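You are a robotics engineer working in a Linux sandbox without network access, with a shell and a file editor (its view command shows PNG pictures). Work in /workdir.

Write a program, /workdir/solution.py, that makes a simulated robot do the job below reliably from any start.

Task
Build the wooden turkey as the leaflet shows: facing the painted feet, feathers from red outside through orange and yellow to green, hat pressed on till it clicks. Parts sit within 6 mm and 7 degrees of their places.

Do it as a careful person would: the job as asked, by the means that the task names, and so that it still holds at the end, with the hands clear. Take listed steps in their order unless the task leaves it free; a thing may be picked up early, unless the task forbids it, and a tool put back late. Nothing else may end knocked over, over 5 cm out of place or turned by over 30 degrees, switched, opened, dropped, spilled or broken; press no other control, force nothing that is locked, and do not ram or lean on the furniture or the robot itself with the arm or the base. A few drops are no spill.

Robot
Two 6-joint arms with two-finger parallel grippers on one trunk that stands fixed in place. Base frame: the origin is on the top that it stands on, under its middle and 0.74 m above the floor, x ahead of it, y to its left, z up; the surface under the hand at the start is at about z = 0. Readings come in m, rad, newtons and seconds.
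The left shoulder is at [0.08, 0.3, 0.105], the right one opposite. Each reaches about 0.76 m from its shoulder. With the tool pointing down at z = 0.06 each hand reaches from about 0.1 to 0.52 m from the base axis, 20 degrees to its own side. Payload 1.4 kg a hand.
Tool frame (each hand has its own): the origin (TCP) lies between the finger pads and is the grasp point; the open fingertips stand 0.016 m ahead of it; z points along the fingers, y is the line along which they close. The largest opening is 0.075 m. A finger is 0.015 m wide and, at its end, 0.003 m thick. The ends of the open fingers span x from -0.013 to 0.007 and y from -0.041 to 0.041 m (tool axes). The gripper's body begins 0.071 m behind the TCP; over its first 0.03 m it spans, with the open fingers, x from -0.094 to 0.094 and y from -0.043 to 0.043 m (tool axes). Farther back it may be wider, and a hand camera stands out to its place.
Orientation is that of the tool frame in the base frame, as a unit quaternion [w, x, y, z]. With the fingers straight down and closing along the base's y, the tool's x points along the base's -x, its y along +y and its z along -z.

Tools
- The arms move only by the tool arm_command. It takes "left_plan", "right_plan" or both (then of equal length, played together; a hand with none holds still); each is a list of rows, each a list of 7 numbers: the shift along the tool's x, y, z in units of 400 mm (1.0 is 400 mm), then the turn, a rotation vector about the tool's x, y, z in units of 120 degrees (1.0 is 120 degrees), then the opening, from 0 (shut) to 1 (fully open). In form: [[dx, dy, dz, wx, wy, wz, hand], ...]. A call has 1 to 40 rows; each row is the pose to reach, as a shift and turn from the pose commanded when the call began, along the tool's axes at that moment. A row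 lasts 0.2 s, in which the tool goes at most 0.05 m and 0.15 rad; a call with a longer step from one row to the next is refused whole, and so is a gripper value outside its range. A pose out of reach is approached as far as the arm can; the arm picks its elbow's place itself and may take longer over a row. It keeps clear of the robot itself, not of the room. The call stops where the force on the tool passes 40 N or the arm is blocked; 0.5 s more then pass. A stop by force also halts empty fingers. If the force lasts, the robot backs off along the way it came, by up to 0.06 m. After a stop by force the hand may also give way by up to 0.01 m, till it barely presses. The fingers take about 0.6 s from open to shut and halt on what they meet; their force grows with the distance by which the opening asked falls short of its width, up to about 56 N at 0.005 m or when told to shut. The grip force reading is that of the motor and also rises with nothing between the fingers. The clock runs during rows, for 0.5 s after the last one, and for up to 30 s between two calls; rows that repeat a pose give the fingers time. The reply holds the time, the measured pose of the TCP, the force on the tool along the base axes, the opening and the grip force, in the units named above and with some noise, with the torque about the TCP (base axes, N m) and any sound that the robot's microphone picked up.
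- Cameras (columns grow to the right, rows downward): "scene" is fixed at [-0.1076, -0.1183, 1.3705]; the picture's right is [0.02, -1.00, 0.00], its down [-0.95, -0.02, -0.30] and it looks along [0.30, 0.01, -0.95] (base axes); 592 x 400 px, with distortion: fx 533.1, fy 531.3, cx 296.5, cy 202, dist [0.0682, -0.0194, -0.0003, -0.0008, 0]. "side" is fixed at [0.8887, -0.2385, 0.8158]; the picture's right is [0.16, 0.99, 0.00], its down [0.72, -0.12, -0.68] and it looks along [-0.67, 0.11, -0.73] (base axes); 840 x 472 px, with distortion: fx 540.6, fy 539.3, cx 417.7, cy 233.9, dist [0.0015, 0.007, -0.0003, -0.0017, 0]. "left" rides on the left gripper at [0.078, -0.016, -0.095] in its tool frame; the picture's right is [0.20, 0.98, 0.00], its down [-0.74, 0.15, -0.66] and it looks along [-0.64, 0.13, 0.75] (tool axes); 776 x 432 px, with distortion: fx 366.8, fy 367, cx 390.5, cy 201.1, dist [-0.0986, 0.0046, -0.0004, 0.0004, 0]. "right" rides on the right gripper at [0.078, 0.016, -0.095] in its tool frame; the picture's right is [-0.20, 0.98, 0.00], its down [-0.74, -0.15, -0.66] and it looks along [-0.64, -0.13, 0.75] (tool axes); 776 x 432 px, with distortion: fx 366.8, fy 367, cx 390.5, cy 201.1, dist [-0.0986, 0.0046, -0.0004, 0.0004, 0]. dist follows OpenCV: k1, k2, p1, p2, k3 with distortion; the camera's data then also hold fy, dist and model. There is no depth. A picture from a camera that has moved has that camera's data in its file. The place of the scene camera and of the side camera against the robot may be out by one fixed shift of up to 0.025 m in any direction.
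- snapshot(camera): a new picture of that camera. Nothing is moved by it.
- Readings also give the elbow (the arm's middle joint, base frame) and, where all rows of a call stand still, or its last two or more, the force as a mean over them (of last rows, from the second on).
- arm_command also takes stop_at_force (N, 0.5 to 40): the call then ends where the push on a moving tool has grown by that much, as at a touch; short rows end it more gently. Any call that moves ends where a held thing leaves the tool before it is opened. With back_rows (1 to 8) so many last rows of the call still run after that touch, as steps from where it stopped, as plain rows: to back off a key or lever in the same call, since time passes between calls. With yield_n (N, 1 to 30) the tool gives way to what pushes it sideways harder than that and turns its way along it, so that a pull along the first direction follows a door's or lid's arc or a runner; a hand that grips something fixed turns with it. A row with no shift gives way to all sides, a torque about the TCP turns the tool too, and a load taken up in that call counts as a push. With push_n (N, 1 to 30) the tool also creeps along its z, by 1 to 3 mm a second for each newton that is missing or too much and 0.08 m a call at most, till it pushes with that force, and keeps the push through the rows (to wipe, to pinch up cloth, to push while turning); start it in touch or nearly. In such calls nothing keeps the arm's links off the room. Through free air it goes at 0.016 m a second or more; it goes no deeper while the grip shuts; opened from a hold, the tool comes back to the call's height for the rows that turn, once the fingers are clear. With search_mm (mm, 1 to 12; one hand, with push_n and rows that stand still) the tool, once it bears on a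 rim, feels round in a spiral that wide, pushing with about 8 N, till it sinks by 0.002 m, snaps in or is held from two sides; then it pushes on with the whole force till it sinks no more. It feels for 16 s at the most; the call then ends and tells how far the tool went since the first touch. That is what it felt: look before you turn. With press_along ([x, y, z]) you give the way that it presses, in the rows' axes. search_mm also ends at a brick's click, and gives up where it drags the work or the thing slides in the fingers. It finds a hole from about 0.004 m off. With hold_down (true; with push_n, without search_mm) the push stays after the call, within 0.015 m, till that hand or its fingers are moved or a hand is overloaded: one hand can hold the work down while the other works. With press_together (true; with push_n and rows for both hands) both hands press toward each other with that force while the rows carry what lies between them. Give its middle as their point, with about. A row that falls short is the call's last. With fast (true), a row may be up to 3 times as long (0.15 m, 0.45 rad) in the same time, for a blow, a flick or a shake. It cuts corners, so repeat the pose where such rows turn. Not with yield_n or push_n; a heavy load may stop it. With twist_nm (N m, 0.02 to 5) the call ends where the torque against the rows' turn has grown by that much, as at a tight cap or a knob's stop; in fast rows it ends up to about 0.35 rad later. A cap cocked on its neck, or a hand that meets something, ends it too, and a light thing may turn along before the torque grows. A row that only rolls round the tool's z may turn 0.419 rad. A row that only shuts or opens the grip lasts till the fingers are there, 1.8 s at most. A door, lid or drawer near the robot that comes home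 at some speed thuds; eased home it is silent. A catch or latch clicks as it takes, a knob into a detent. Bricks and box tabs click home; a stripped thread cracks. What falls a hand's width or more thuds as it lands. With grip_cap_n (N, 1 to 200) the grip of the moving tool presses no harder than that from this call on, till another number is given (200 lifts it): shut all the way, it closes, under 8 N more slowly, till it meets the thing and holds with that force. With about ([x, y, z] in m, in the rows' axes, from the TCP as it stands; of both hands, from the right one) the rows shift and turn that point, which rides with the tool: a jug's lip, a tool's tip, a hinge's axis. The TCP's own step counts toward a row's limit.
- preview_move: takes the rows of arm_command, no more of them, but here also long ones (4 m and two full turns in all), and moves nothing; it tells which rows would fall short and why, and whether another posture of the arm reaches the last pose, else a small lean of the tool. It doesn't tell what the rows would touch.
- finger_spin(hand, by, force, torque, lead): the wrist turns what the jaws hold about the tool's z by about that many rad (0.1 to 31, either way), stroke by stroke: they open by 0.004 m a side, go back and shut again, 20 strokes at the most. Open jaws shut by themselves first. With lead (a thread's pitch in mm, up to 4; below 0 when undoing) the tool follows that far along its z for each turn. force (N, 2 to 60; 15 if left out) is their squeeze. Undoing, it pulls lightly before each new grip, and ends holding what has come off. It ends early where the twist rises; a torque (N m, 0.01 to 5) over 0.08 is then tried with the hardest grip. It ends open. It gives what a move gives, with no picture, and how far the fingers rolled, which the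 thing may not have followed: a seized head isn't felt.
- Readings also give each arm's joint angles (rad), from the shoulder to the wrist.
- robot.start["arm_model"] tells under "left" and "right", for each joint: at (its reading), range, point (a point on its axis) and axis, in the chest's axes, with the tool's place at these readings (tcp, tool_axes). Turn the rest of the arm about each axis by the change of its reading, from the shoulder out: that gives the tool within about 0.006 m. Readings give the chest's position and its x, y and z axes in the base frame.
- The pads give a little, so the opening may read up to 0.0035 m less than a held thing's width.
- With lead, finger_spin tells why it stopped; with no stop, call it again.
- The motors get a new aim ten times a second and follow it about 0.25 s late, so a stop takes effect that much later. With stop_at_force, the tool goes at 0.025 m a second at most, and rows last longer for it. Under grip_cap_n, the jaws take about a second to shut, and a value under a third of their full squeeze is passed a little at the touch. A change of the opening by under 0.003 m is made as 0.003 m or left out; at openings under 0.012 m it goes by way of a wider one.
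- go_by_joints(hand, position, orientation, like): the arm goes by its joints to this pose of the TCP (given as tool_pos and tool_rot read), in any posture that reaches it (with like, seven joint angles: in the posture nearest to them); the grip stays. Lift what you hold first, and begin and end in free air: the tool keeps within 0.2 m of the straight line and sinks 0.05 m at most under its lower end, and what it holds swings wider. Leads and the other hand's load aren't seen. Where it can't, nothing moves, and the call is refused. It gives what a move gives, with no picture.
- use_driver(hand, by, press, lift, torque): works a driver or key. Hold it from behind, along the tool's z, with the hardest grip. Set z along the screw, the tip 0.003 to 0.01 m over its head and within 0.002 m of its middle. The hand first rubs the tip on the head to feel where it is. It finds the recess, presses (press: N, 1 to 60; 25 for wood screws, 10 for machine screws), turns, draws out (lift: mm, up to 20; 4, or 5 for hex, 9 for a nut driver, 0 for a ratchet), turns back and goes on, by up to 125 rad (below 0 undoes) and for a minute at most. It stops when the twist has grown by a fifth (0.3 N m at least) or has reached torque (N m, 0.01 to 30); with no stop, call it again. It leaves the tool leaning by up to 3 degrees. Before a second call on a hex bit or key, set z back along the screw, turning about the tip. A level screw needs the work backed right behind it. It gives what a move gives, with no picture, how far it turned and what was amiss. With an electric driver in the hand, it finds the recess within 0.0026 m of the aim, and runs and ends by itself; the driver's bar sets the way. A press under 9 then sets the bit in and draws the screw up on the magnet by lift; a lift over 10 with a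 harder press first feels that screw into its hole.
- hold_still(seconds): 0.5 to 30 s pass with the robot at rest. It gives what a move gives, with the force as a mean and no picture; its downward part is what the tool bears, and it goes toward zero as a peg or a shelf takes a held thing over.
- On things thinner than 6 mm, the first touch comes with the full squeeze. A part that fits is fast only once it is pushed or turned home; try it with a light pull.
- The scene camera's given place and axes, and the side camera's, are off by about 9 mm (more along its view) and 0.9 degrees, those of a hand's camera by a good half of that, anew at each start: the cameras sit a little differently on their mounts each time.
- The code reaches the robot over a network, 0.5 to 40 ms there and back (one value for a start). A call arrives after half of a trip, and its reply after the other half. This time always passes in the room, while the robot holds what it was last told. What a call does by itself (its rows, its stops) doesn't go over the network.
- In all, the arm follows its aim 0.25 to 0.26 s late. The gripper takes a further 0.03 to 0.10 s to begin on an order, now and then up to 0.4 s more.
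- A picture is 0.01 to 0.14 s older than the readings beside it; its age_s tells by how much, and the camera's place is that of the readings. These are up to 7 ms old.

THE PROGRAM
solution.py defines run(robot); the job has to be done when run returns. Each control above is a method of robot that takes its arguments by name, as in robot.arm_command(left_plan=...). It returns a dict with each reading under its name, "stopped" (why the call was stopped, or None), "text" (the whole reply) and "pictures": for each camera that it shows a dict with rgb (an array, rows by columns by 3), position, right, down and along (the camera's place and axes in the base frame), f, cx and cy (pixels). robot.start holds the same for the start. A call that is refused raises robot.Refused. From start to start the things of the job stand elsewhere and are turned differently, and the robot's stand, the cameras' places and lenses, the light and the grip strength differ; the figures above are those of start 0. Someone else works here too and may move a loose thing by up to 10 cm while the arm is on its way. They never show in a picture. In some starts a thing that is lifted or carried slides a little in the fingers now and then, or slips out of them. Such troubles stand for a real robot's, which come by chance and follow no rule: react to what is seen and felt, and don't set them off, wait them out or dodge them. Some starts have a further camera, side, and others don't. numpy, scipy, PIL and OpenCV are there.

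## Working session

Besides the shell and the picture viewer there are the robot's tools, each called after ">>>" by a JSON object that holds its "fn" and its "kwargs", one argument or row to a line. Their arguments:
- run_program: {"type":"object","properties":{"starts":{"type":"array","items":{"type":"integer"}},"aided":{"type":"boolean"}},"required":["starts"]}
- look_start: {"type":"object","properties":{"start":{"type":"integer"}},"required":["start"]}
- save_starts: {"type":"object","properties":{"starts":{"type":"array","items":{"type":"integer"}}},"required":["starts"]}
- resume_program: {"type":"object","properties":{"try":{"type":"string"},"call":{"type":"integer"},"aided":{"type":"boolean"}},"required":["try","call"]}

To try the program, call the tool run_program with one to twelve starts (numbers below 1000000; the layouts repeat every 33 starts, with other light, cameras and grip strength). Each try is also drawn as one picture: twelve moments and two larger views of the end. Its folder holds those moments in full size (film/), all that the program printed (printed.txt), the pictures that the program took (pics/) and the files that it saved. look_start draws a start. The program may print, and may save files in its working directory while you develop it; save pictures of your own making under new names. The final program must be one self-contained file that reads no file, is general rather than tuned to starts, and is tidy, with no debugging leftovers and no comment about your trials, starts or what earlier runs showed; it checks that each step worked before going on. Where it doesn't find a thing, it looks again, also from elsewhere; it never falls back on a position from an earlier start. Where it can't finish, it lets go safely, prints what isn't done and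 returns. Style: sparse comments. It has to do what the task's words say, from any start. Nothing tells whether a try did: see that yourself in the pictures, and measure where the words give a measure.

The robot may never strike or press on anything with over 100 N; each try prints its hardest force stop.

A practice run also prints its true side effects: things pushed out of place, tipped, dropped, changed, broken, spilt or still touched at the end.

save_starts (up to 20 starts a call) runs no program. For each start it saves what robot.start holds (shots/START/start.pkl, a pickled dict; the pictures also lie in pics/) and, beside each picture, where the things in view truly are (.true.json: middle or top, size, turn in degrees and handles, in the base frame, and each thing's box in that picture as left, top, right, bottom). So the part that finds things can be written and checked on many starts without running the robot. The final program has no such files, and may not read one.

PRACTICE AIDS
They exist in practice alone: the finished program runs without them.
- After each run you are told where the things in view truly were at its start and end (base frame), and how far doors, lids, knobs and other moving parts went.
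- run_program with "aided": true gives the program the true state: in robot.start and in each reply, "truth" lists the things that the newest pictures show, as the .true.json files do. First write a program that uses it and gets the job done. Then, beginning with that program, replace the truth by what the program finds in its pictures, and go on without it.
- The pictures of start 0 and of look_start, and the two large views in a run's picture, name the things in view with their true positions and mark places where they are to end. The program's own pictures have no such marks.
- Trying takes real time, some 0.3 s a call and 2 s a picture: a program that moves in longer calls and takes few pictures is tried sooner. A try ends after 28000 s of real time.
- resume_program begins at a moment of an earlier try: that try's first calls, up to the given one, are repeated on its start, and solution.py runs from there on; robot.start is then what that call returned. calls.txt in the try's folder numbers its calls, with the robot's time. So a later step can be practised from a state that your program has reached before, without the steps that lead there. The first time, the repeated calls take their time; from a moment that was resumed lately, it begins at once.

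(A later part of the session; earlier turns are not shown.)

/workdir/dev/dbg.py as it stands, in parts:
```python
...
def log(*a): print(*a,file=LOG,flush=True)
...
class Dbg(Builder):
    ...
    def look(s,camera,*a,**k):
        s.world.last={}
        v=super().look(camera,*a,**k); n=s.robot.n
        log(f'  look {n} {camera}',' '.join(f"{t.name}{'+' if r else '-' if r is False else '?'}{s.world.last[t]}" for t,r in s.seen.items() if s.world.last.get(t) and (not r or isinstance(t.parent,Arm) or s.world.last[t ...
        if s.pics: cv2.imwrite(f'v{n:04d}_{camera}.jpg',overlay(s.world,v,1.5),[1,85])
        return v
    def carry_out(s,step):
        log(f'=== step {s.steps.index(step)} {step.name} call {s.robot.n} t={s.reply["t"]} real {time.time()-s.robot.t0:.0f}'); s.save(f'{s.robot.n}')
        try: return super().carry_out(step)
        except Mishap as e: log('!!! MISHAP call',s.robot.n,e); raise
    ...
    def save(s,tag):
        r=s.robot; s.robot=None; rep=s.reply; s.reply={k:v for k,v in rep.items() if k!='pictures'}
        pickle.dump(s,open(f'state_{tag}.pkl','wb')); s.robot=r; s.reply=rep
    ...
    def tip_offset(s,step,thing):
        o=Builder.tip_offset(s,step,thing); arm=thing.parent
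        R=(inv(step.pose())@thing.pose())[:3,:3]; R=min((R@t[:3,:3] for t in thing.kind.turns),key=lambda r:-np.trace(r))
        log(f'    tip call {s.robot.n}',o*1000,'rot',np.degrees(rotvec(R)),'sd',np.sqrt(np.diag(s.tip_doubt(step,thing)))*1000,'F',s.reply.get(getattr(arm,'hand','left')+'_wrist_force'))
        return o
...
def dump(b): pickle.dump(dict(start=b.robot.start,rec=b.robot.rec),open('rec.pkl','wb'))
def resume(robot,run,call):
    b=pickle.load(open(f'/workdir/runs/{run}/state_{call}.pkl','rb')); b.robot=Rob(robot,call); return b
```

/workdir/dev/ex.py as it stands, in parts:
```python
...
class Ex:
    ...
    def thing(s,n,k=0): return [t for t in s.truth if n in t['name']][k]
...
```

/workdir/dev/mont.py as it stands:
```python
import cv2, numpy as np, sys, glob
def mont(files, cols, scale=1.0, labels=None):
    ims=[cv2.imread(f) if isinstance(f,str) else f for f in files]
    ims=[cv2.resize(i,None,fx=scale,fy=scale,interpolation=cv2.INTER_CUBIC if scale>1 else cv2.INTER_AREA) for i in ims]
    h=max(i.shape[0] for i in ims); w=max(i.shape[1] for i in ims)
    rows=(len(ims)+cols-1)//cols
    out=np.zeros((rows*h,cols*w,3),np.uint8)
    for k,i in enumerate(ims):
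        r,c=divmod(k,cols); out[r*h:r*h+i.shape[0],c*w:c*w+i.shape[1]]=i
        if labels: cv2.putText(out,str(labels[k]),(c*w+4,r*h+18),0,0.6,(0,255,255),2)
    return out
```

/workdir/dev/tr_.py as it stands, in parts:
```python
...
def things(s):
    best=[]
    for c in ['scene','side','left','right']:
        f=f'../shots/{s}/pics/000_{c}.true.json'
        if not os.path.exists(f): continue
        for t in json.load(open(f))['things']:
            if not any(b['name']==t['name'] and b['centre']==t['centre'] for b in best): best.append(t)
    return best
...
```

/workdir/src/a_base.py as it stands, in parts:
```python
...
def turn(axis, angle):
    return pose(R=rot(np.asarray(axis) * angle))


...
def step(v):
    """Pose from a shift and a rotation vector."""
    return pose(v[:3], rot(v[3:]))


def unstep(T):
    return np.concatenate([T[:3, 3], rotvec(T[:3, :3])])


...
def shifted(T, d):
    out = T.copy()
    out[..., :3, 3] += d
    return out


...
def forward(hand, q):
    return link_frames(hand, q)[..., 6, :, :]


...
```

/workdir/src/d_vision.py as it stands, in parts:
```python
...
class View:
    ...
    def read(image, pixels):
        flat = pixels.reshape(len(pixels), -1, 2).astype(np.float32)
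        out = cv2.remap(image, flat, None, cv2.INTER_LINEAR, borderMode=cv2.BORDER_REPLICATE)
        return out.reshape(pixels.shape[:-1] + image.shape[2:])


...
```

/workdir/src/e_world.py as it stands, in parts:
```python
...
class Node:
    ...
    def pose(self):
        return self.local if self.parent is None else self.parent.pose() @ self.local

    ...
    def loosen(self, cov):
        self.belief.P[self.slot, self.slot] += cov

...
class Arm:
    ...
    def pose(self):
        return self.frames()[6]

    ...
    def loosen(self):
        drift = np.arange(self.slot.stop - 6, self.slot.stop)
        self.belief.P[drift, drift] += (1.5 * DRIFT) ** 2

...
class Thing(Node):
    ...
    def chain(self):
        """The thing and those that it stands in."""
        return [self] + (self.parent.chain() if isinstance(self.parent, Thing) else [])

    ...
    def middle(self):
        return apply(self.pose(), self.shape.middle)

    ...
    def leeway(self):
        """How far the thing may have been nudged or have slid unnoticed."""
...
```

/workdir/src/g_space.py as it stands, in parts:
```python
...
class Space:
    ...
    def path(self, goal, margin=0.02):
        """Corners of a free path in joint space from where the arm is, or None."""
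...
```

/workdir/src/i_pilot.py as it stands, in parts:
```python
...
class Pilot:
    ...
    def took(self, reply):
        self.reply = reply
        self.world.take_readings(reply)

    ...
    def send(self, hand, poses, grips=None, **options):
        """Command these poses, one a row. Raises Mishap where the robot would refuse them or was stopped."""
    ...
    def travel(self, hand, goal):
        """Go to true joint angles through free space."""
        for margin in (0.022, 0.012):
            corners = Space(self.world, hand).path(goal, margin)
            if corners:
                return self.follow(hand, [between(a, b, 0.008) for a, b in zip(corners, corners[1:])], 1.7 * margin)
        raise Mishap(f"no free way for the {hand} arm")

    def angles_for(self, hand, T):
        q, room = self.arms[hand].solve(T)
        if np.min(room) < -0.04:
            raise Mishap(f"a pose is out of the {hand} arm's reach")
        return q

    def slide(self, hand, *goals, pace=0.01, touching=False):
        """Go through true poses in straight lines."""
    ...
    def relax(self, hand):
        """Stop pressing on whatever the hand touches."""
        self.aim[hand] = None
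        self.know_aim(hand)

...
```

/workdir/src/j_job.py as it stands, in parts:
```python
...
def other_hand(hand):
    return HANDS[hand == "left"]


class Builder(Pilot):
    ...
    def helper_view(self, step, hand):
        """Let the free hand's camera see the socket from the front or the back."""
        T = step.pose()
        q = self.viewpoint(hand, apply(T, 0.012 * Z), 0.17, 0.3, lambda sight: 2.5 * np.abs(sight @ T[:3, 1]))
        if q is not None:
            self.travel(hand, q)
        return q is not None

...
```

View /tmp/m.jpg

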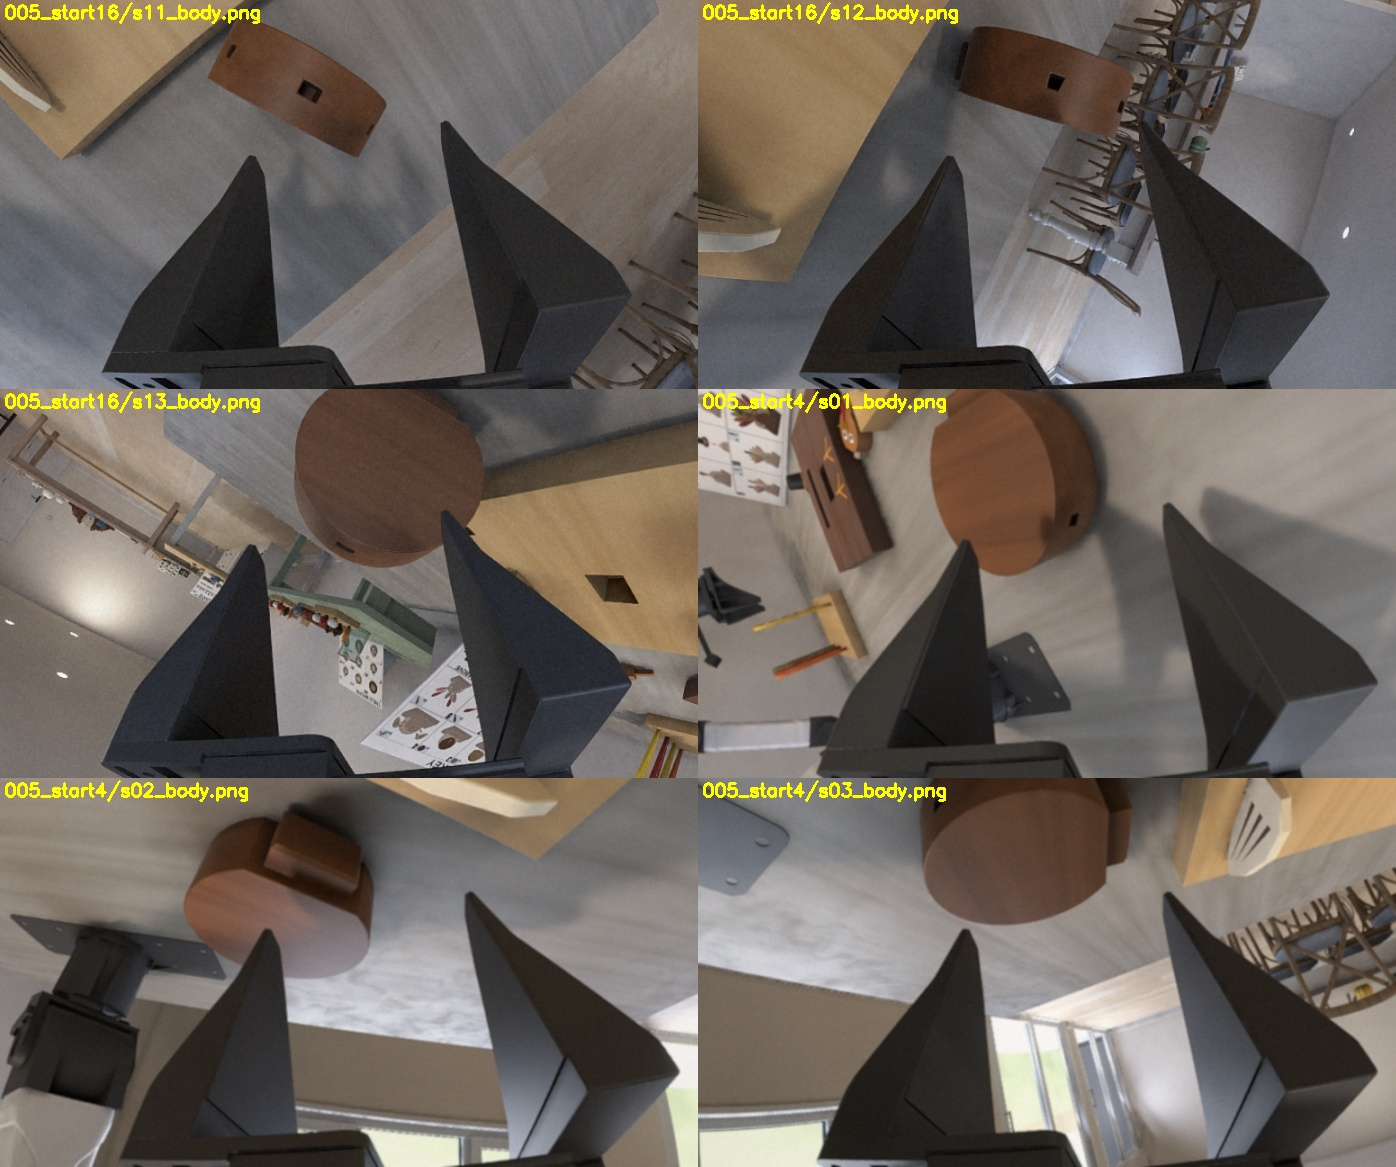

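```bash
cd /workdir && python3 -c "
import sys; sys.path.insert(0,'dev')
from mont import *
def crop(f,x,y,r=30,g=0.6):
    im=cv2.imread(f)[max(y-r,0):y+r,x-r:x+r]; im=((im/255.)**g*255).astype(np.uint8); return cv2.resize(im,None,fx=7,fy=7,interpolation=cv2.INTER_CUBIC)
ims=[crop('runs/005_start16/s11_body.png',344,101),crop('runs/005_start16/s11_body.png',257,55),crop('runs/005_start16/s12_body.png',397,91),crop('runs/005_start16/s13_body.png',383,176),crop('runs/005_start4/s01_body.png',417,145),crop('runs/005_start16/s11_body.png',411,143)]
cv2.imwrite('/tmp/m.jpg',mont(ims,3))
fs=['runs/007_start16/s00_leaflet.png','runs/007_start16/s01_leaflet.png','runs/007_start16/s02_leaflet.png']
cv2.imwrite('/tmp/m2.jpg',mont(fs,2,0.9))
"
```

```text
(no output)
```

View /tmp/m.jpg

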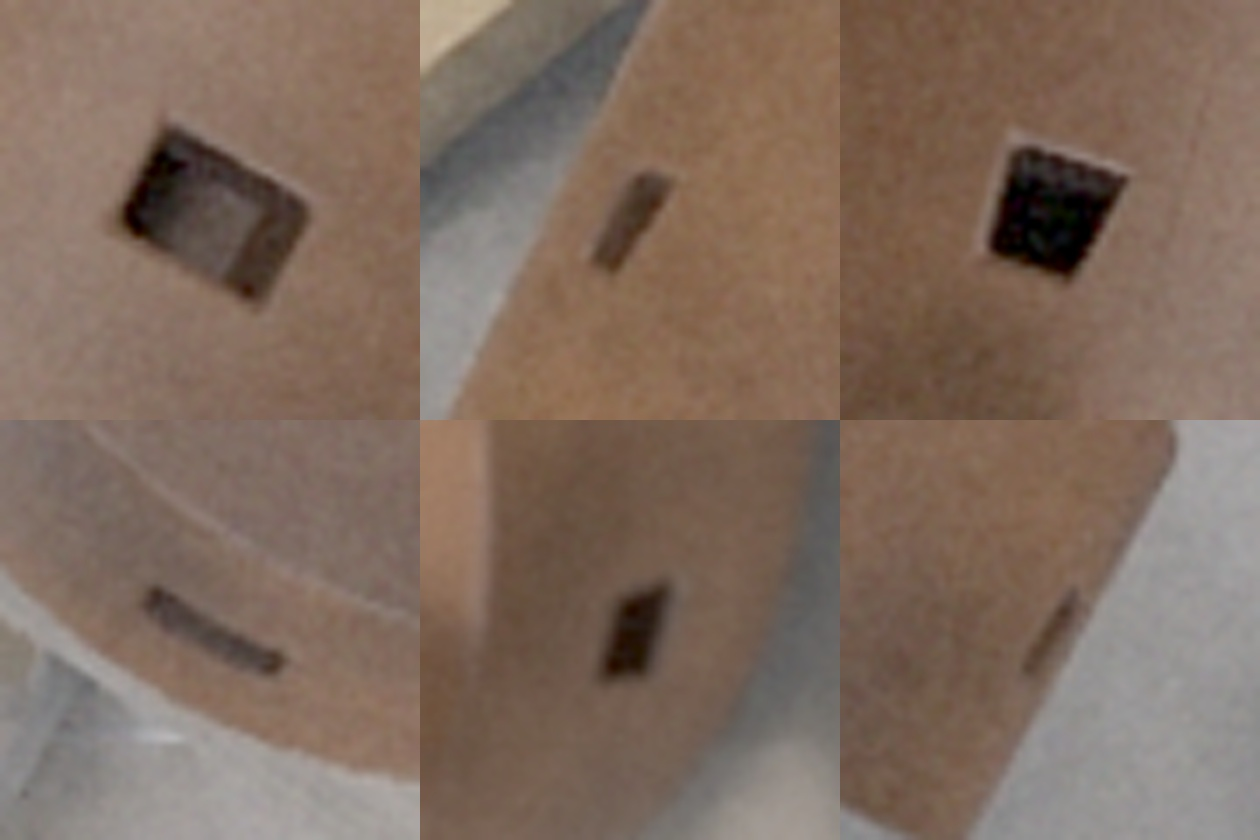

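View /tmp/m2.jpg

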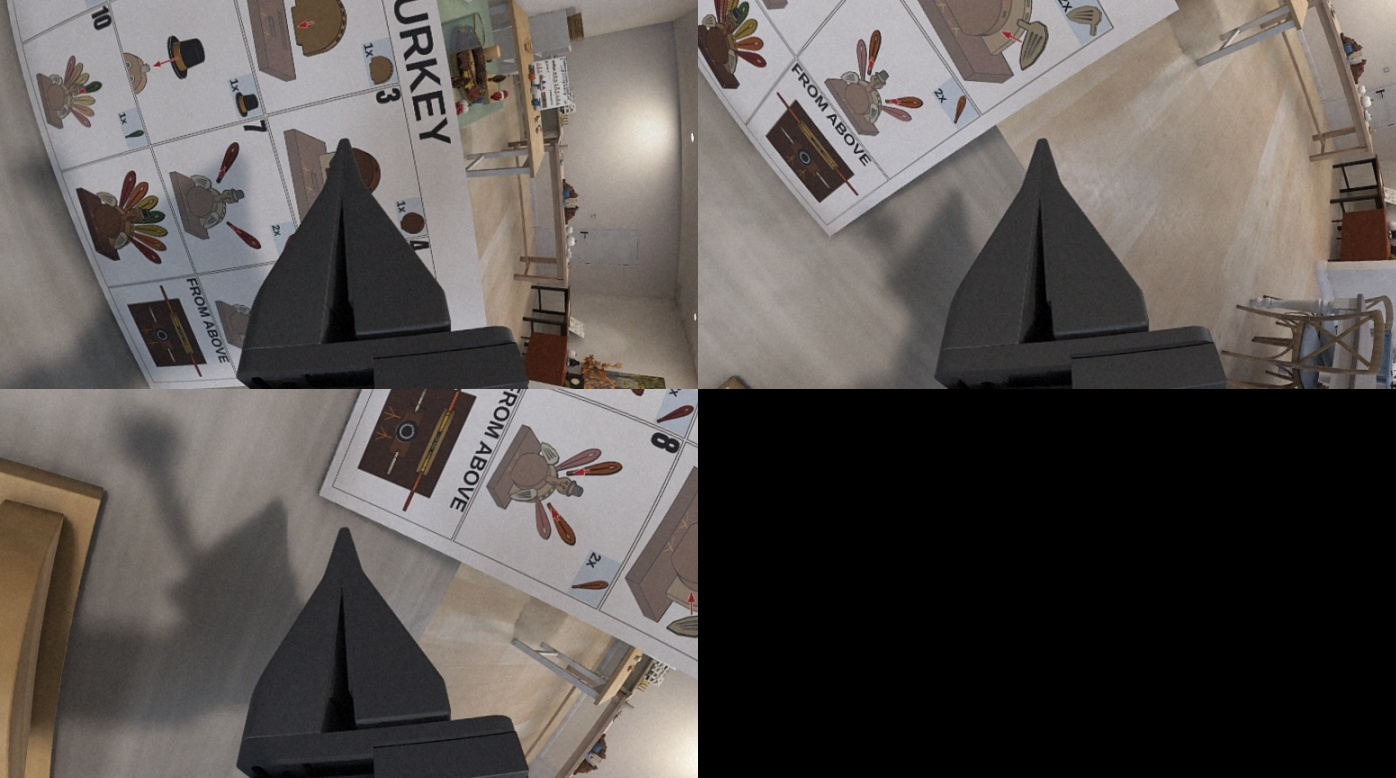

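```bash
cd /workdir && cat > solution.py <<'EOF'
import sys; sys.path.insert(0,'/workdir/dev')
from dbg import *
class Exp(Dbg):
    def seat(s,step,thing,hold):
        hand,depth=hold.hand,thing.kind.tenon
        def tool(height,aside=(0,0)): return step.pose()@pose([*aside,height+depth])@hold.turn@inv(thing.local)
        s.travel(hand,s.angles_for(hand,tool(HOVER))); s.look(hand)
        s.helper_view(step,other_hand(hand))
        s.slide(hand,tool(0.009),tool(0.006),pace=0.004)
        for e in (hand,other_hand(hand)): s.look(e); s.tip_offset(step,thing)
        s.__class__=Dbg; s.hold=hold; s.save(f'{s.robot.n}'); s.__class__=Exp
        for h in (0.0035,0.002): s.slide(hand,tool(h),pace=0.004); s.tip_offset(step,thing)
        along=-s.arms[hand].pose()[:3,:3].T@step.pose()[:3,2]
        s.took(s.robot.arm_command(**{hand+'_plan':[[0]*7]*5},push_n=5,search_mm=4,press_along=along.tolist())); s.aim[hand]=None
        s.tip_offset(step,thing)
        for t in step.owner.chain(): t.loosen(t.leeway())
        for e in (other_hand(hand),hand): s.look(e); s.tip_offset(step,thing)
        s.relax(hand)
        for e in (other_hand(hand),hand): s.look(e); s.tip_offset(step,thing)
def run(robot):
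    b=resume(robot,'016_start0',84); b.__class__=Exp
    try: b.carry_out(b.steps[2])
    except Exception: log(traceback.format_exc())
    dump(b); log('time',time.time()-b.robot.t0,b.robot.spent,b.robot.n,b.reply['t'])
EOF
grep -n "" runs/016_start0/calls.txt | sed -n '80,100p' | cut -c1-120; head -3 runs/017_start0/calls.txt | cut -c1-200
```

```text
80:80 92.4 s preview_move
81:81 93.7 s arm_command
82:82 93.7 s preview_move
83:83 95.9 s arm_command
84:84 95.9 s snapshot
85:85 96.7 s preview_move
86:86 98.0 s arm_command
87:87 98.1 s preview_move
88:88 102.6 s arm_command
89:89 102.7 s snapshot
90:90 102.9 s preview_move
91:91 104.4 s arm_command
92:92 104.4 s snapshot
93:93 104.7 s preview_move
94:94 106.4 s arm_command
95:95 106.4 s preview_move
96:96 108.0 s arm_command
97:97 108.0 s preview_move
98:98 110.7 s arm_command
99:99 110.7 s snapshot
100:100 111.2 s preview_move
1 5.7 s go_by_joints
2 5.8 s preview_move
3 8.5 s arm_command
```

>>> {"fn": "resume_program", "kwargs": {
  "try": "016_start0",
  "call": 84
}}

```text
start 0: the program crashed; ended at 96 s after 0 calls; force stops 0; side effects: none; picture: runs/018_start0/film.png
truly, at the start (base frame, m): turkey stand middle [0.328, -0.109, 0.013], turned 173.0 degrees; tail block middle [0.464, -0.456, 0.069], turned -95.0 degrees; turkey body middle [0.202, -0.429, 0.053], turned 127.0 degrees; turkey wing middle [0.316, -0.429, 0.032], turned 85.0 degrees; turkey wing middle [0.306, -0.537, 0.032], turned -95.0 degrees; turkey head middle [0.15, -0.488, 0.009], turned 29.0 degrees; red feather middle [0.235, 0.199, 0.076], turned -117.0 degrees; orange feather middle [0.351, 0.231, 0.076], turned -117.0 degrees; yellow feather middle [0.279, 0.086, 0.076], turned -117.0 degrees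; green feather middle [0.253, 0.244, 0.076], turned -117.0 degrees; yellow feather middle [0.327, 0.183, 0.076], turned -117.0 degrees; orange feather middle [0.21, 0.151, 0.076], turned -117.0 degrees; red feather middle [0.303, 0.134, 0.076], turned -117.0 degrees; turkey hat middle [0.17, -0.149, 0.015], turned 123.0 degrees; feather holder middle [0.272, 0.18, 0.011], turned -117.0 degrees; parts holder middle [0.386, -0.49, 0.013], turned -95.0 degrees
truly, at the end (base frame, m): turkey stand middle [0.328, -0.109, 0.013], turned 173.0 degrees; tail block middle [0.323, -0.153, 0.069], turned -8.0 degrees; turkey body middle [0.33, -0.094, 0.065], turned 172.0 degrees; turkey wing middle [0.316, -0.429, 0.032], turned 85.0 degrees; turkey wing middle [0.306, -0.537, 0.032], turned -95.0 degrees; turkey head middle [0.15, -0.488, 0.009], turned 29.0 degrees; red feather middle [0.235, 0.199, 0.076], turned -117.0 degrees; orange feather middle [0.351, 0.231, 0.076], turned -117.0 degrees; yellow feather middle [0.279, 0.086, 0.076], turned -117.0 degrees; green feather middle [0.253, 0.244, 0.076], turned -117.0 degrees; yellow feather middle [0.327, 0.183, 0.076], turned -117.0 degrees; orange feather middle [0.21, 0.151, 0.076], turned -117.0 degrees; red feather middle [0.303, 0.134, 0.076], turned -117.0 degrees; turkey hat middle [0.17, -0.149, 0.015], turned 123.0 degrees; feather holder middle [0.272, 0.18, 0.011], turned -117.0 degrees; turkey leaflet middle [0.643, -0.107, 0.133], turned -89.0 degrees
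Traceback (most recent call last):
  File "solution.py", line 24, in run
    dump(b); log('time',time.time()-b.robot.t0,b.robot.spent,b.robot.n,b.reply['t'])
    ~~~~^^^
  File "/workdir/dev/dbg.py", line 80, in dump
    def dump(b): pickle.dump(dict(start=b.robot.start,rec=b.robot.rec),open('rec.pkl','wb'))
                                        ^^^^^^^^^^^^^
AttributeError: 'NoneType' object has no attribute 'start'
```

```bash
cd /workdir && W=420 dev/L
```

```text
018_start0
=== step 2 wing call 84 t=95.9 real 0
Traceback (most recent call last):
  File "solution.py", line 22, in run
    try: b.carry_out(b.steps[2])
         ~~~~~~~~~~~^^^^^^^^^^^^
  File "/workdir/dev/dbg.py", line 36, in carry_out
    log(f'=== step {s.steps.index(step)} {step.name} call {s.robot.n} t={s.reply["t"]} real {time.time()-s.robot.t0:.0f}'); s.save(f'{s.robot.n}')
                                                                                                                            ~~~~~~^^^^^^^^^^^^^^^^
  File "/workdir/dev/dbg.py", line 44, in save
    pickle.dump(s,open(f'state_{tag}.pkl','wb')); s.robot=r; s.reply=rep
    ~~~~~~~~~~~^^^^^^^^^^^^^^^^^^^^^^^^^^^^^^^^^
_pickle.PicklingError: Can't pickle <class '<run_path>.Exp'>: import of module '<run_path>' failed
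```

```bash
cd /workdir && python3 - <<'EOF'
s=open('solution.py').read()
s=s.replace("class Exp(Dbg):\n    def seat","if 1:\n    def seat").replace("s.__class__=Dbg; ","").replace("; s.__class__=Exp","").replace("; b.__class__=Exp","; Dbg.seat=seat")
open('solution.py','w').write(s)
EOF
```

```text
(no output)
```

>>> {"fn": "resume_program", "kwargs": {
  "try": "016_start0",
  "call": 84
}}

```text
start 0: the program ran to its end; ended at 148 s after 34 calls; force stops 0; side effects: tk wing0 is still touched; picture: runs/019_start0/film.png
truly, at the start (base frame, m): turkey stand middle [0.328, -0.109, 0.013], turned 173.0 degrees; tail block middle [0.464, -0.456, 0.069], turned -95.0 degrees; turkey body middle [0.202, -0.429, 0.053], turned 127.0 degrees; turkey wing middle [0.316, -0.429, 0.032], turned 85.0 degrees; turkey wing middle [0.306, -0.537, 0.032], turned -95.0 degrees; turkey head middle [0.15, -0.488, 0.009], turned 29.0 degrees; red feather middle [0.235, 0.199, 0.076], turned -117.0 degrees; orange feather middle [0.351, 0.231, 0.076], turned -117.0 degrees; yellow feather middle [0.279, 0.086, 0.076], turned -117.0 degrees; green feather middle [0.253, 0.244, 0.076], turned -117.0 degrees; yellow feather middle [0.327, 0.183, 0.076], turned -117.0 degrees; orange feather middle [0.21, 0.151, 0.076], turned -117.0 degrees; red feather middle [0.303, 0.134, 0.076], turned -117.0 degrees; turkey hat middle [0.17, -0.149, 0.015], turned 123.0 degrees; feather holder middle [0.272, 0.18, 0.011], turned -117.0 degrees; parts holder middle [0.386, -0.49, 0.013], turned -95.0 degrees
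truly, at the end (base frame, m): turkey stand middle [0.328, -0.109, 0.013], turned 173.0 degrees; tail block middle [0.323, -0.153, 0.069], turned -8.0 degrees; turkey body middle [0.332, -0.094, 0.066], turned 172.0 degrees; turkey wing middle [0.272, -0.086, 0.083], turned 173.0 degrees; turkey wing middle [0.306, -0.537, 0.032], turned -95.0 degrees; turkey head middle [0.15, -0.488, 0.009], turned 29.0 degrees; red feather middle [0.235, 0.199, 0.076], turned -117.0 degrees; orange feather middle [0.351, 0.231, 0.076], turned -117.0 degrees; yellow feather middle [0.279, 0.086, 0.076], turned -117.0 degrees; green feather middle [0.253, 0.244, 0.076], turned -117.0 degrees; yellow feather middle [0.327, 0.183, 0.076], turned -117.0 degrees; orange feather middle [0.21, 0.151, 0.076], turned -117.0 degrees; red feather middle [0.303, 0.134, 0.076], turned -117.0 degrees; turkey hat middle [0.17, -0.149, 0.015], turned 123.0 degrees; feather holder middle [0.272, 0.18, 0.011], turned -117.0 degrees; turkey leaflet middle [0.643, -0.107, 0.133], turned -89.0 degrees
```

```bash
cd /workdir && W=520 dev/L
```

```text
019_start0
=== step 2 wing call 84 t=95.9 real 0
 > pick call 84 wing right at [ 4.  0. 21.] z[  0.   0. -10.] w6 open36 cost0.2
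  look 89 right  [4 seen]
  look 92 right  [4 seen]
  look 99 right wing+(94/94,135,s1,x3) [3 seen]
  look 102 right wing+(82/77,133,s1,x2) [5 seen]
 > helper_view call 102 
  look 107 right wing+(81/79,132,s1,x1) [5 seen]
    tip call 107 [0.2 2.7 8.4] rot [ 0.3 -0.1  0.6] sd [0.4 0.2 0.4] F [-1.0, 0.6, 0.4]
  look 108 left wing+(80/80,180,s1,x3) [7 seen]
    tip call 108 [0.6 2.6 8.5] rot [ 0.3 -0.6  0.5] sd [0.2 0.2 0.2] F [-1.0, 0.6, 0.4]
    tip call 110 [-1.8 -1.4  5.3] rot [-0.1 -0.1 -0.1] sd [0.4 0.6 0.3] F [-0.7, 1.2, 0.2]
    tip call 112 [ 0.3 -1.2  2.4] rot [-0.1 -0.1  0.1] sd [0.5 0.7 0.4] F [-0.6, 1.8, 0.9]
  REPLY 113 None | the right tool went since the first touch: [0.0005, 0.0014, 0.0002]
    tip call 113 [ -2.8  -1.6 -21.3] rot [ 0.3 -0.4  0.3] sd [0.8 0.9 0.5] F [-5.4, -0.4, 2.7]
  look 114 left wing+(81/81,149,s1,x1) yellow?(100/100,15,s2,x0)(100/100,15,s2,x0)(100/100,15,s60,x0) [6 seen]
    tip call 114 [ -0.6  -2.3 -19.6] rot [-0.   0.7  0.3] sd [0.4 0.8 0.2] F [-5.4, -0.4, 2.7]
  look 115 right wing+(89/86,124,s1,x1) [5 seen]
    tip call 115 [ -0.4  -0.4 -18.8] rot [0.  0.6 0.6] sd [0.3 0.2 0.2] F [-5.4, -0.4, 2.7]
  look 117 left wing+(78/78,148,s1,x0)(78/78,148,s0,x0)(81/81,148,s10,x1) yellow?(100/100,15,s2,x0)(100/100,15,s2,x0)(100/100,15,s60,x0) [6 seen]
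    tip call 117 [  0.3  -1.4 -19.4] rot [0.  0.6 0.6] sd [0.3 0.3 0.2] F [-2.0, -0.1, 1.2]
  look 118 right wing+(88/87,125,s1,x1) [5 seen]
    tip call 118 [  0.   -0.5 -18.4] rot [-0.   0.6  0.7] sd [0.2 0.2 0.2] F [-2.0, -0.1, 1.2]
time 74.3197603225708 70.35581755638123 118 147.2
```

```bash
cd /workdir && cat > solution.py <<'EOF'
import sys; sys.path.insert(0,'/workdir/dev')
from dbg import *
def run(robot):
    s=resume(robot,'019_start0',108); step=s.steps[2]; hold=s.hold; hand=hold.hand; thing=s.arms[hand].held; depth=thing.kind.tenon
    def tool(height,aside=(0,0)): return step.pose()@pose([*aside,height+depth])@hold.turn@inv(thing.local)
    try:
      for aside,pn in (((0,2),5),((2,0),5),((-2,0),5),((0,-2.5),5),((1.5,1.5),3),((-1.5,1.5),3),((0,0),3),((0,0),3)):
        aside=np.array(aside)/1000; log('--- trial',aside*1000,pn,'t',s.reply['t'],'stand',s.world.things[0].middle()*1000,'body',unstep(inv(BODY_SLOT)@step.owner.local)*1000)
        for h in (0.0035,0.0015): s.slide(hand,tool(h,aside),pace=0.004)
        s.tip_offset(step,thing)
        along=-s.arms[hand].pose()[:3,:3].T@step.pose()[:3,2]
        s.took(s.robot.arm_command(**{hand+'_plan':[[0]*7]*5},push_n=pn,search_mm=4,press_along=along.tolist())); s.aim[hand]=None
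        s.tip_offset(step,thing)
        for t in step.owner.chain(): t.loosen(t.leeway()*0.3)
        s.relax(hand)
        for e in (other_hand(hand),hand): s.look(e)
        o=s.tip_offset(step,thing)
        s.slide(hand,shifted(s.arms[hand].pose(),(0.012-o[2])*step.pose()[:3,2]),pace=0.005,touching=True)
        for t in step.owner.chain(): t.loosen(t.leeway()*0.3)
        s.slide(hand,tool(0.009,aside),tool(0.006,aside),pace=0.004)
        for e in (other_hand(hand),hand): s.look(e)
        s.tip_offset(step,thing)
    except Exception: log(traceback.format_exc())
    dump(s); log('time',time.time()-s.robot.t0,s.robot.spent,s.robot.n,s.reply['t'])
EOF
```

```text
(no output)
```

>>> {"fn": "resume_program", "kwargs": {
  "try": "019_start0",
  "call": 108
}}

```text
start 0: the program ran to its end; ended at 327 s after 112 calls; force stops 0; side effects: tk wing0 is still touched; picture: runs/020_start0/film.png
truly, at the start (base frame, m): turkey stand middle [0.328, -0.109, 0.013], turned 173.0 degrees; tail block middle [0.464, -0.456, 0.069], turned -95.0 degrees; turkey body middle [0.202, -0.429, 0.053], turned 127.0 degrees; turkey wing middle [0.316, -0.429, 0.032], turned 85.0 degrees; turkey wing middle [0.306, -0.537, 0.032], turned -95.0 degrees; turkey head middle [0.15, -0.488, 0.009], turned 29.0 degrees; red feather middle [0.235, 0.199, 0.076], turned -117.0 degrees; orange feather middle [0.351, 0.231, 0.076], turned -117.0 degrees; yellow feather middle [0.279, 0.086, 0.076], turned -117.0 degrees; green feather middle [0.253, 0.244, 0.076], turned -117.0 degrees; yellow feather middle [0.327, 0.183, 0.076], turned -117.0 degrees; orange feather middle [0.21, 0.151, 0.076], turned -117.0 degrees; red feather middle [0.303, 0.134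, 0.076], turned -117.0 degrees; turkey hat middle [0.17, -0.149, 0.015], turned 123.0 degrees; feather holder middle [0.272, 0.18, 0.011], turned -117.0 degrees; parts holder middle [0.386, -0.49, 0.013], turned -95.0 degrees
truly, at the end (base frame, m): turkey stand middle [0.329, -0.109, 0.013], turned 173.0 degrees; tail block middle [0.323, -0.153, 0.069], turned -8.0 degrees; turkey body middle [0.33, -0.093, 0.065], turned 173.0 degrees; turkey wing middle [0.251, -0.085, 0.098], turned 172.0 degrees; turkey wing middle [0.306, -0.537, 0.032], turned -95.0 degrees; turkey head middle [0.15, -0.488, 0.009], turned 29.0 degrees; red feather middle [0.235, 0.199, 0.076], turned -117.0 degrees; orange feather middle [0.351, 0.231, 0.076], turned -117.0 degrees; yellow feather middle [0.279, 0.086, 0.076], turned -117.0 degrees; green feather middle [0.253, 0.244, 0.076], turned -117.0 degrees; yellow feather middle [0.327, 0.183, 0.076], turned -117.0 degrees; orange feather middle [0.21, 0.151, 0.076], turned -117.0 degrees; red feather middle [0.303, 0.134, 0.076], turned -117.0 degrees; turkey hat middle [0.17, -0.149, 0.015], turned 123.0 degrees; feather holder middle [0.272, 0.18, 0.011], turned -117.0 degrees; turkey leaflet middle [0.643, -0.107, 0.133], turned -89.0 degrees
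```

```bash
cd /workdir && W=320 dev/L | grep -v "  look"
```

```text
020_start0
--- trial [0. 2.] 5 t 124.1 stand [ 339.5 -119.7   13. ] body [ 0.1 -0.   0.  -3.3  3.7  1. ]
    tip call 112 [-1.1  1.4  2.1] rot [-0.2  0.1  0.2] sd [0.5 0.7 0.4] F [-0.8, 2.3, 1.0]
  REPLY 113 stopped in row 5 (right hand): it sank and bears again, or is held from two sides; the commanded pose is now the measured one | the right tool went since the first touch: [0.0164, 0.0027, -0.0123] / stopped in row 5 (right hand): it sank and bears again, or is held from two sides; the commanded pose is now 
    tip call 113 [ -2.5  -3.7 -20.5] rot [0.1 1.  0.9] sd [0.8 0.9 0.5] F [-3.4, 0.2, 1.4]
    tip call 116 [ -0.8  -0.5 -19. ] rot [-0.4  1.7  0.4] sd [0.2 0.2 0.2] F [0.3, -1.0, 0.2]
    tip call 122 [-2.9  2.1  6.7] rot [ 0.2 -0.5  1.6] sd [0.3 0.2 0.3] F [-0.4, 2.9, 1.0]
--- trial [2. 0.] 5 t 145.7 stand [ 336.7 -123.3   13.1] body [ -0.1  -0.5   0.3  -4.2   1.1 -14.3]
    tip call 126 [0.9 0.4 1.3] rot [0.2 0.1 0.1] sd [0.6 0.7 0.4] F [-0.4, 2.9, 0.2]
  REPLY 127 stopped in row 5 (right hand): it sank and bears again, or is held from two sides; the commanded pose is now the measured one | the right tool went since the first touch: [0.0164, -0.0011, -0.0033] / stopped in row 5 (right hand): it sank and bears again, or is held from two sides; the commanded pose is now
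    tip call 127 [ -6.5  -1.3 -15.2] rot [-0.6  0.   0.5] sd [0.8 0.9 0.5] F [-1.5, 0.0, 1.7]
    tip call 130 [ -3.1   0.1 -13.8] rot [0.2 1.3 0.1] sd [0.7 0.2 0.5] F [0.1, -0.1, -0.2]
    tip call 136 [-2.   2.5  5.5] rot [ 0.7 -1.5  0.2] sd [0.3 0.2 0.2] F [-0.6, 2.2, 0.7]
--- trial [-2.  0.] 5 t 164.6 stand [ 335.8 -124.3   13. ] body [-0.3 -0.4  0.5 -3.5  4.   1.4]
    tip call 140 [-3.   0.1  1.3] rot [-0.   0.1 -0.2] sd [0.6 0.7 0.4] F [-1.0, -0.5, 1.2]
  REPLY 141 stopped in row 5 (right hand): it sank and bears again, or is held from two sides; the commanded pose is now the measured one | the right tool went since the first touch: [0.0136, -0.0012, -0.0152] / stopped in row 5 (right hand): it sank and bears again, or is held from two sides; the commanded pose is now
    tip call 141 [ -0.5  -1.7 -20. ] rot [-0.   1.5  0.5] sd [0.8 0.9 0.5] F [-2.1, 0.4, 1.5]
    tip call 144 [ -0.1   0.1 -18.8] rot [-0.1  1.7  0.6] sd [0.2 0.2 0.2] F [-1.1, 0.0, 0.9]
    tip call 150 [-4.1  1.3  7. ] rot [ 0.2 -0.   0.1] sd [0.3 0.2 0.2] F [-1.5, 0.3, 0.5]
--- trial [ 0.  -2.5] 5 t 193.3 stand [ 335.3 -124.7   13. ] body [ 0.1 -0.6  0.4 -4.5  1.9 -0.2]
    tip call 154 [-1.8 -2.6  1.8] rot [-0.   0.  -0.2] sd [0.5 0.6 0.3] F [-0.6, 0.4, 1.6]
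  REPLY 155 None | the right tool went since the first touch: [-0.0016, 0.0013, -0.0059]
    tip call 155 [ 0.1 -3.1 -3.9] rot [0.6 1.9 1. ] sd [0.7 0.7 0.4] F [-4.0, -0.2, 4.5]
    tip call 158 [ 1.3 -0.7 -0.8] rot [-0.2  2.1  0.5] sd [0.3 0.2 0.2] F [-1.6, -0.2, 1.9]
    tip call 164 [-1.8 -2.2  7.9] rot [0.2 0.2 0.9] sd [0.4 0.2 0.2] F [-0.9, 0.7, 0.7]
--- trial [1.5 1.5] 3 t 219.4 stand [ 334.5 -124.9   13. ] body [-0.2 -0.4  0.4  3.5 -3.2 -6.5]
    tip call 168 [1.9 1.6 1.5] rot [ 0.1 -0.1  0.4] sd [0.6 0.7 0.4] F [-0.9, 2.9, 0.4]
  REPLY 169 None | the right tool went since the first touch: [0.0018, 0.0004, 0.0005]
    tip call 169 [ 1.6  0.9 -0.6] rot [-1.3 -1.2 -0.5] sd [0.8 0.8 0.5] F [-2.1, 2.5, 2.2]
    tip call 172 [3.3 0.5 0.4] rot [-0.5 -0.4 -0.5] sd [0.3 0.2 0.2] F [-0.4, 0.6, 1.0]
    tip call 178 [-3.4  2.4  6.5] rot [ 0.2 -0.7  0. ] sd [0.3 0.2 0.2] F [-0.1, 0.7, 0.4]
--- trial [-1.5  1.5] 3 t 245.2 stand [ 332.1 -128.4   13. ] body [-0.1 -0.4  0.4 -3.7 -0.1  9.8]
    tip call 182 [-1.1  2.6  0.9] rot [0.2 0.  0.2] sd [0.5 0.6 0.4] F [-1.0, 1.9, 0.9]
  REPLY 183 None | the right tool went since the first touch: [0.0012, 0.0009, 0.0002]
    tip call 183 [-3.8  0.8 -1.1] rot [-0.1  0.6  0.5] sd [0.6 0.7 0.4] F [-4.8, 1.8, 3.8]
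    tip call 186 [-0.4  2.3  1. ] rot [-0.5  1.6  1. ] sd [0.3 0.2 0.2] F [-1.8, -0.2, 1.5]
    tip call 192 [-6.8  2.1  7. ] rot [-0.1 -0.9 -0.5] sd [0.3 0.2 0.2] F [-0.3, 0.5, 2.5]
--- trial [0. 0.] 3 t 271.5 stand [ 331.4 -129.    13. ] body [-0.5 -0.8  0.5 -4.3 -1.5  2.5]
    tip call 196 [1.1 0.4 0.8] rot [ 0.  -0.1 -0.2] sd [0.6 0.7 0.4] F [-1.3, 2.0, 0.1]
  REPLY 197 None | the right tool went since the first touch: [0.0011, 0.0006, 0.0008]
    tip call 197 [ -0.8  -1.4 -19.9] rot [-0.7 -1.  -0.4] sd [0.8 0.9 0.5] F [-2.6, 2.0, 2.3]
    tip call 200 [  0.1  -0.3 -19. ] rot [-0.3 -0.7 -0.3] sd [0.2 0.2 0.2] F [-0.6, 0.0, -0.2]
    tip call 206 [-2.7  1.   5.8] rot [-0.  -0.8  0.7] sd [0.3 0.2 0.2] F [-1.7, 0.7, 1.7]
--- trial [0. 0.] 3 t 300.7 stand [ 330.6 -130.4   13. ] body [ 0.1 -1.   0.5 -5.8  2.3  2.9]
    tip call 210 [1.3 0.8 1.2] rot [-0.1 -0.1 -0. ] sd [0.6 0.6 0.4] F [-0.4, 3.0, 1.4]
  REPLY 211 stopped in row 5 (right hand): it sank and bears again, or is held from two sides; the commanded pose is now the measured one | the right tool went since the first touch: [0.0176, -0.0004, -0.0101] / stopped in row 5 (right hand): it sank and bears again, or is held from two sides; the commanded pose is now
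    tip call 211 [ -0.6  -1.8 -20. ] rot [-0.7 -0.7  0.1] sd [0.8 0.9 0.5] F [-1.4, -0.2, 1.8]
    tip call 214 [ -0.   -0.1 -19. ] rot [-0.7 -0.4  0.1] sd [0.2 0.2 0.2] F [-1.9, -0.5, -0.3]
    tip call 220 [-3.4  2.2  6.9] rot [ 0.1 -0.4  0.1] sd [0.3 0.2 0.2] F [-0.8, 0.0, 1.6]
time 287.9939589500427 277.7691993713379 220 327.0
```

```bash
cd /workdir && cat > solution.py <<'EOF'
import sys; sys.path.insert(0,'/workdir/dev')
from dbg import *
def run(robot):
    s=resume(robot,'019_start0',108); step=s.steps[2]; hold=s.hold; hand=hold.hand; arm=s.arms[hand]; thing=arm.held; depth=thing.kind.tenon
    def tool(height,aside=(0,0)): return step.pose()@pose([*aside,height+depth])@hold.turn@inv(thing.local)
    rng=np.random.default_rng(1); s.pics=False; rows=[]
    try:
      s.slide(hand,tool(0.016),pace=0.004); q0=arm.q.copy()
      for cyc in range(7):
        sg=np.where(np.abs(arm.q-q0)>0.006,-np.sign(arm.q-q0),rng.choice([-1,1],6))
        cmd=arm.q+s.lead[hand][(sg>0).astype(int),range(6)]+sg*0.002
        d=[0.001,0.002,0.0015][cyc%3]
        for k in range(5):
            before=arm.q.copy()
            s.send(hand,[forward(hand,cmd)]*2)
            q1=arm.q.copy(); o1=Builder.tip_offset(s,step,thing)
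            Builder.look(s,hand); q2=arm.q.copy(); Builder.look(s,other_hand(hand)); o2=Builder.tip_offset(s,step,thing)
            log(cyc,k,sg,'d',d*1000,'moved',(q1-before)*1000*sg,'lag',(cmd-q1)*1000*sg,'creep',(q2-q1)*1000*sg,'kin',o1*1000,'innov',(o2-o1)*1000)
            cmd=cmd+sg*d
      log(arm.torques*10)
    except Exception: log(traceback.format_exc())
    dump(s); log('time',time.time()-s.robot.t0,s.robot.spent,s.robot.n,s.reply['t'])
EOF
```

```text
(no output)
```

>>> {"fn": "resume_program", "kwargs": {
  "try": "019_start0",
  "call": 108
}}

```text
start 0: the program ran to its end; ended at 173 s after 142 calls; force stops 0; side effects: tk wing0 is still touched; picture: runs/021_start0/film.png
truly, at the start (base frame, m): turkey stand middle [0.328, -0.109, 0.013], turned 173.0 degrees; tail block middle [0.464, -0.456, 0.069], turned -95.0 degrees; turkey body middle [0.202, -0.429, 0.053], turned 127.0 degrees; turkey wing middle [0.316, -0.429, 0.032], turned 85.0 degrees; turkey wing middle [0.306, -0.537, 0.032], turned -95.0 degrees; turkey head middle [0.15, -0.488, 0.009], turned 29.0 degrees; red feather middle [0.235, 0.199, 0.076], turned -117.0 degrees; orange feather middle [0.351, 0.231, 0.076], turned -117.0 degrees; yellow feather middle [0.279, 0.086, 0.076], turned -117.0 degrees; green feather middle [0.253, 0.244, 0.076], turned -117.0 degrees; yellow feather middle [0.327, 0.183, 0.076], turned -117.0 degrees; orange feather middle [0.21, 0.151, 0.076], turned -117.0 degrees; red feather middle [0.303, 0.134, 0.076], turned -117.0 degrees; turkey hat middle [0.17, -0.149, 0.015], turned 123.0 degrees; feather holder middle [0.272, 0.18, 0.011], turned -117.0 degrees; parts holder middle [0.386, -0.49, 0.013],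 turned -95.0 degrees
truly, at the end (base frame, m): turkey stand middle [0.328, -0.109, 0.013], turned 173.0 degrees; tail block middle [0.323, -0.153, 0.069], turned -8.0 degrees; turkey body middle [0.33, -0.094, 0.065], turned 172.0 degrees; turkey wing middle [0.238, -0.08, 0.104], turned 171.0 degrees; turkey wing middle [0.306, -0.537, 0.032], turned -95.0 degrees; turkey head middle [0.15, -0.488, 0.009], turned 29.0 degrees; red feather middle [0.235, 0.199, 0.076], turned -117.0 degrees; orange feather middle [0.351, 0.231, 0.076], turned -117.0 degrees; yellow feather middle [0.279, 0.086, 0.076], turned -117.0 degrees; green feather middle [0.253, 0.244, 0.076], turned -117.0 degrees; yellow feather middle [0.327, 0.183, 0.076], turned -117.0 degrees; orange feather middle [0.21, 0.151, 0.076], turned -117.0 degrees; red feather middle [0.303, 0.134, 0.076], turned -117.0 degrees; turkey hat middle [0.17, -0.149, 0.015], turned 123.0 degrees; feather holder middle [0.272, 0.18, 0.011], turned -117.0 degrees; turkey leaflet middle [0.643, -0.107, 0.133], turned -89.0 degrees
```

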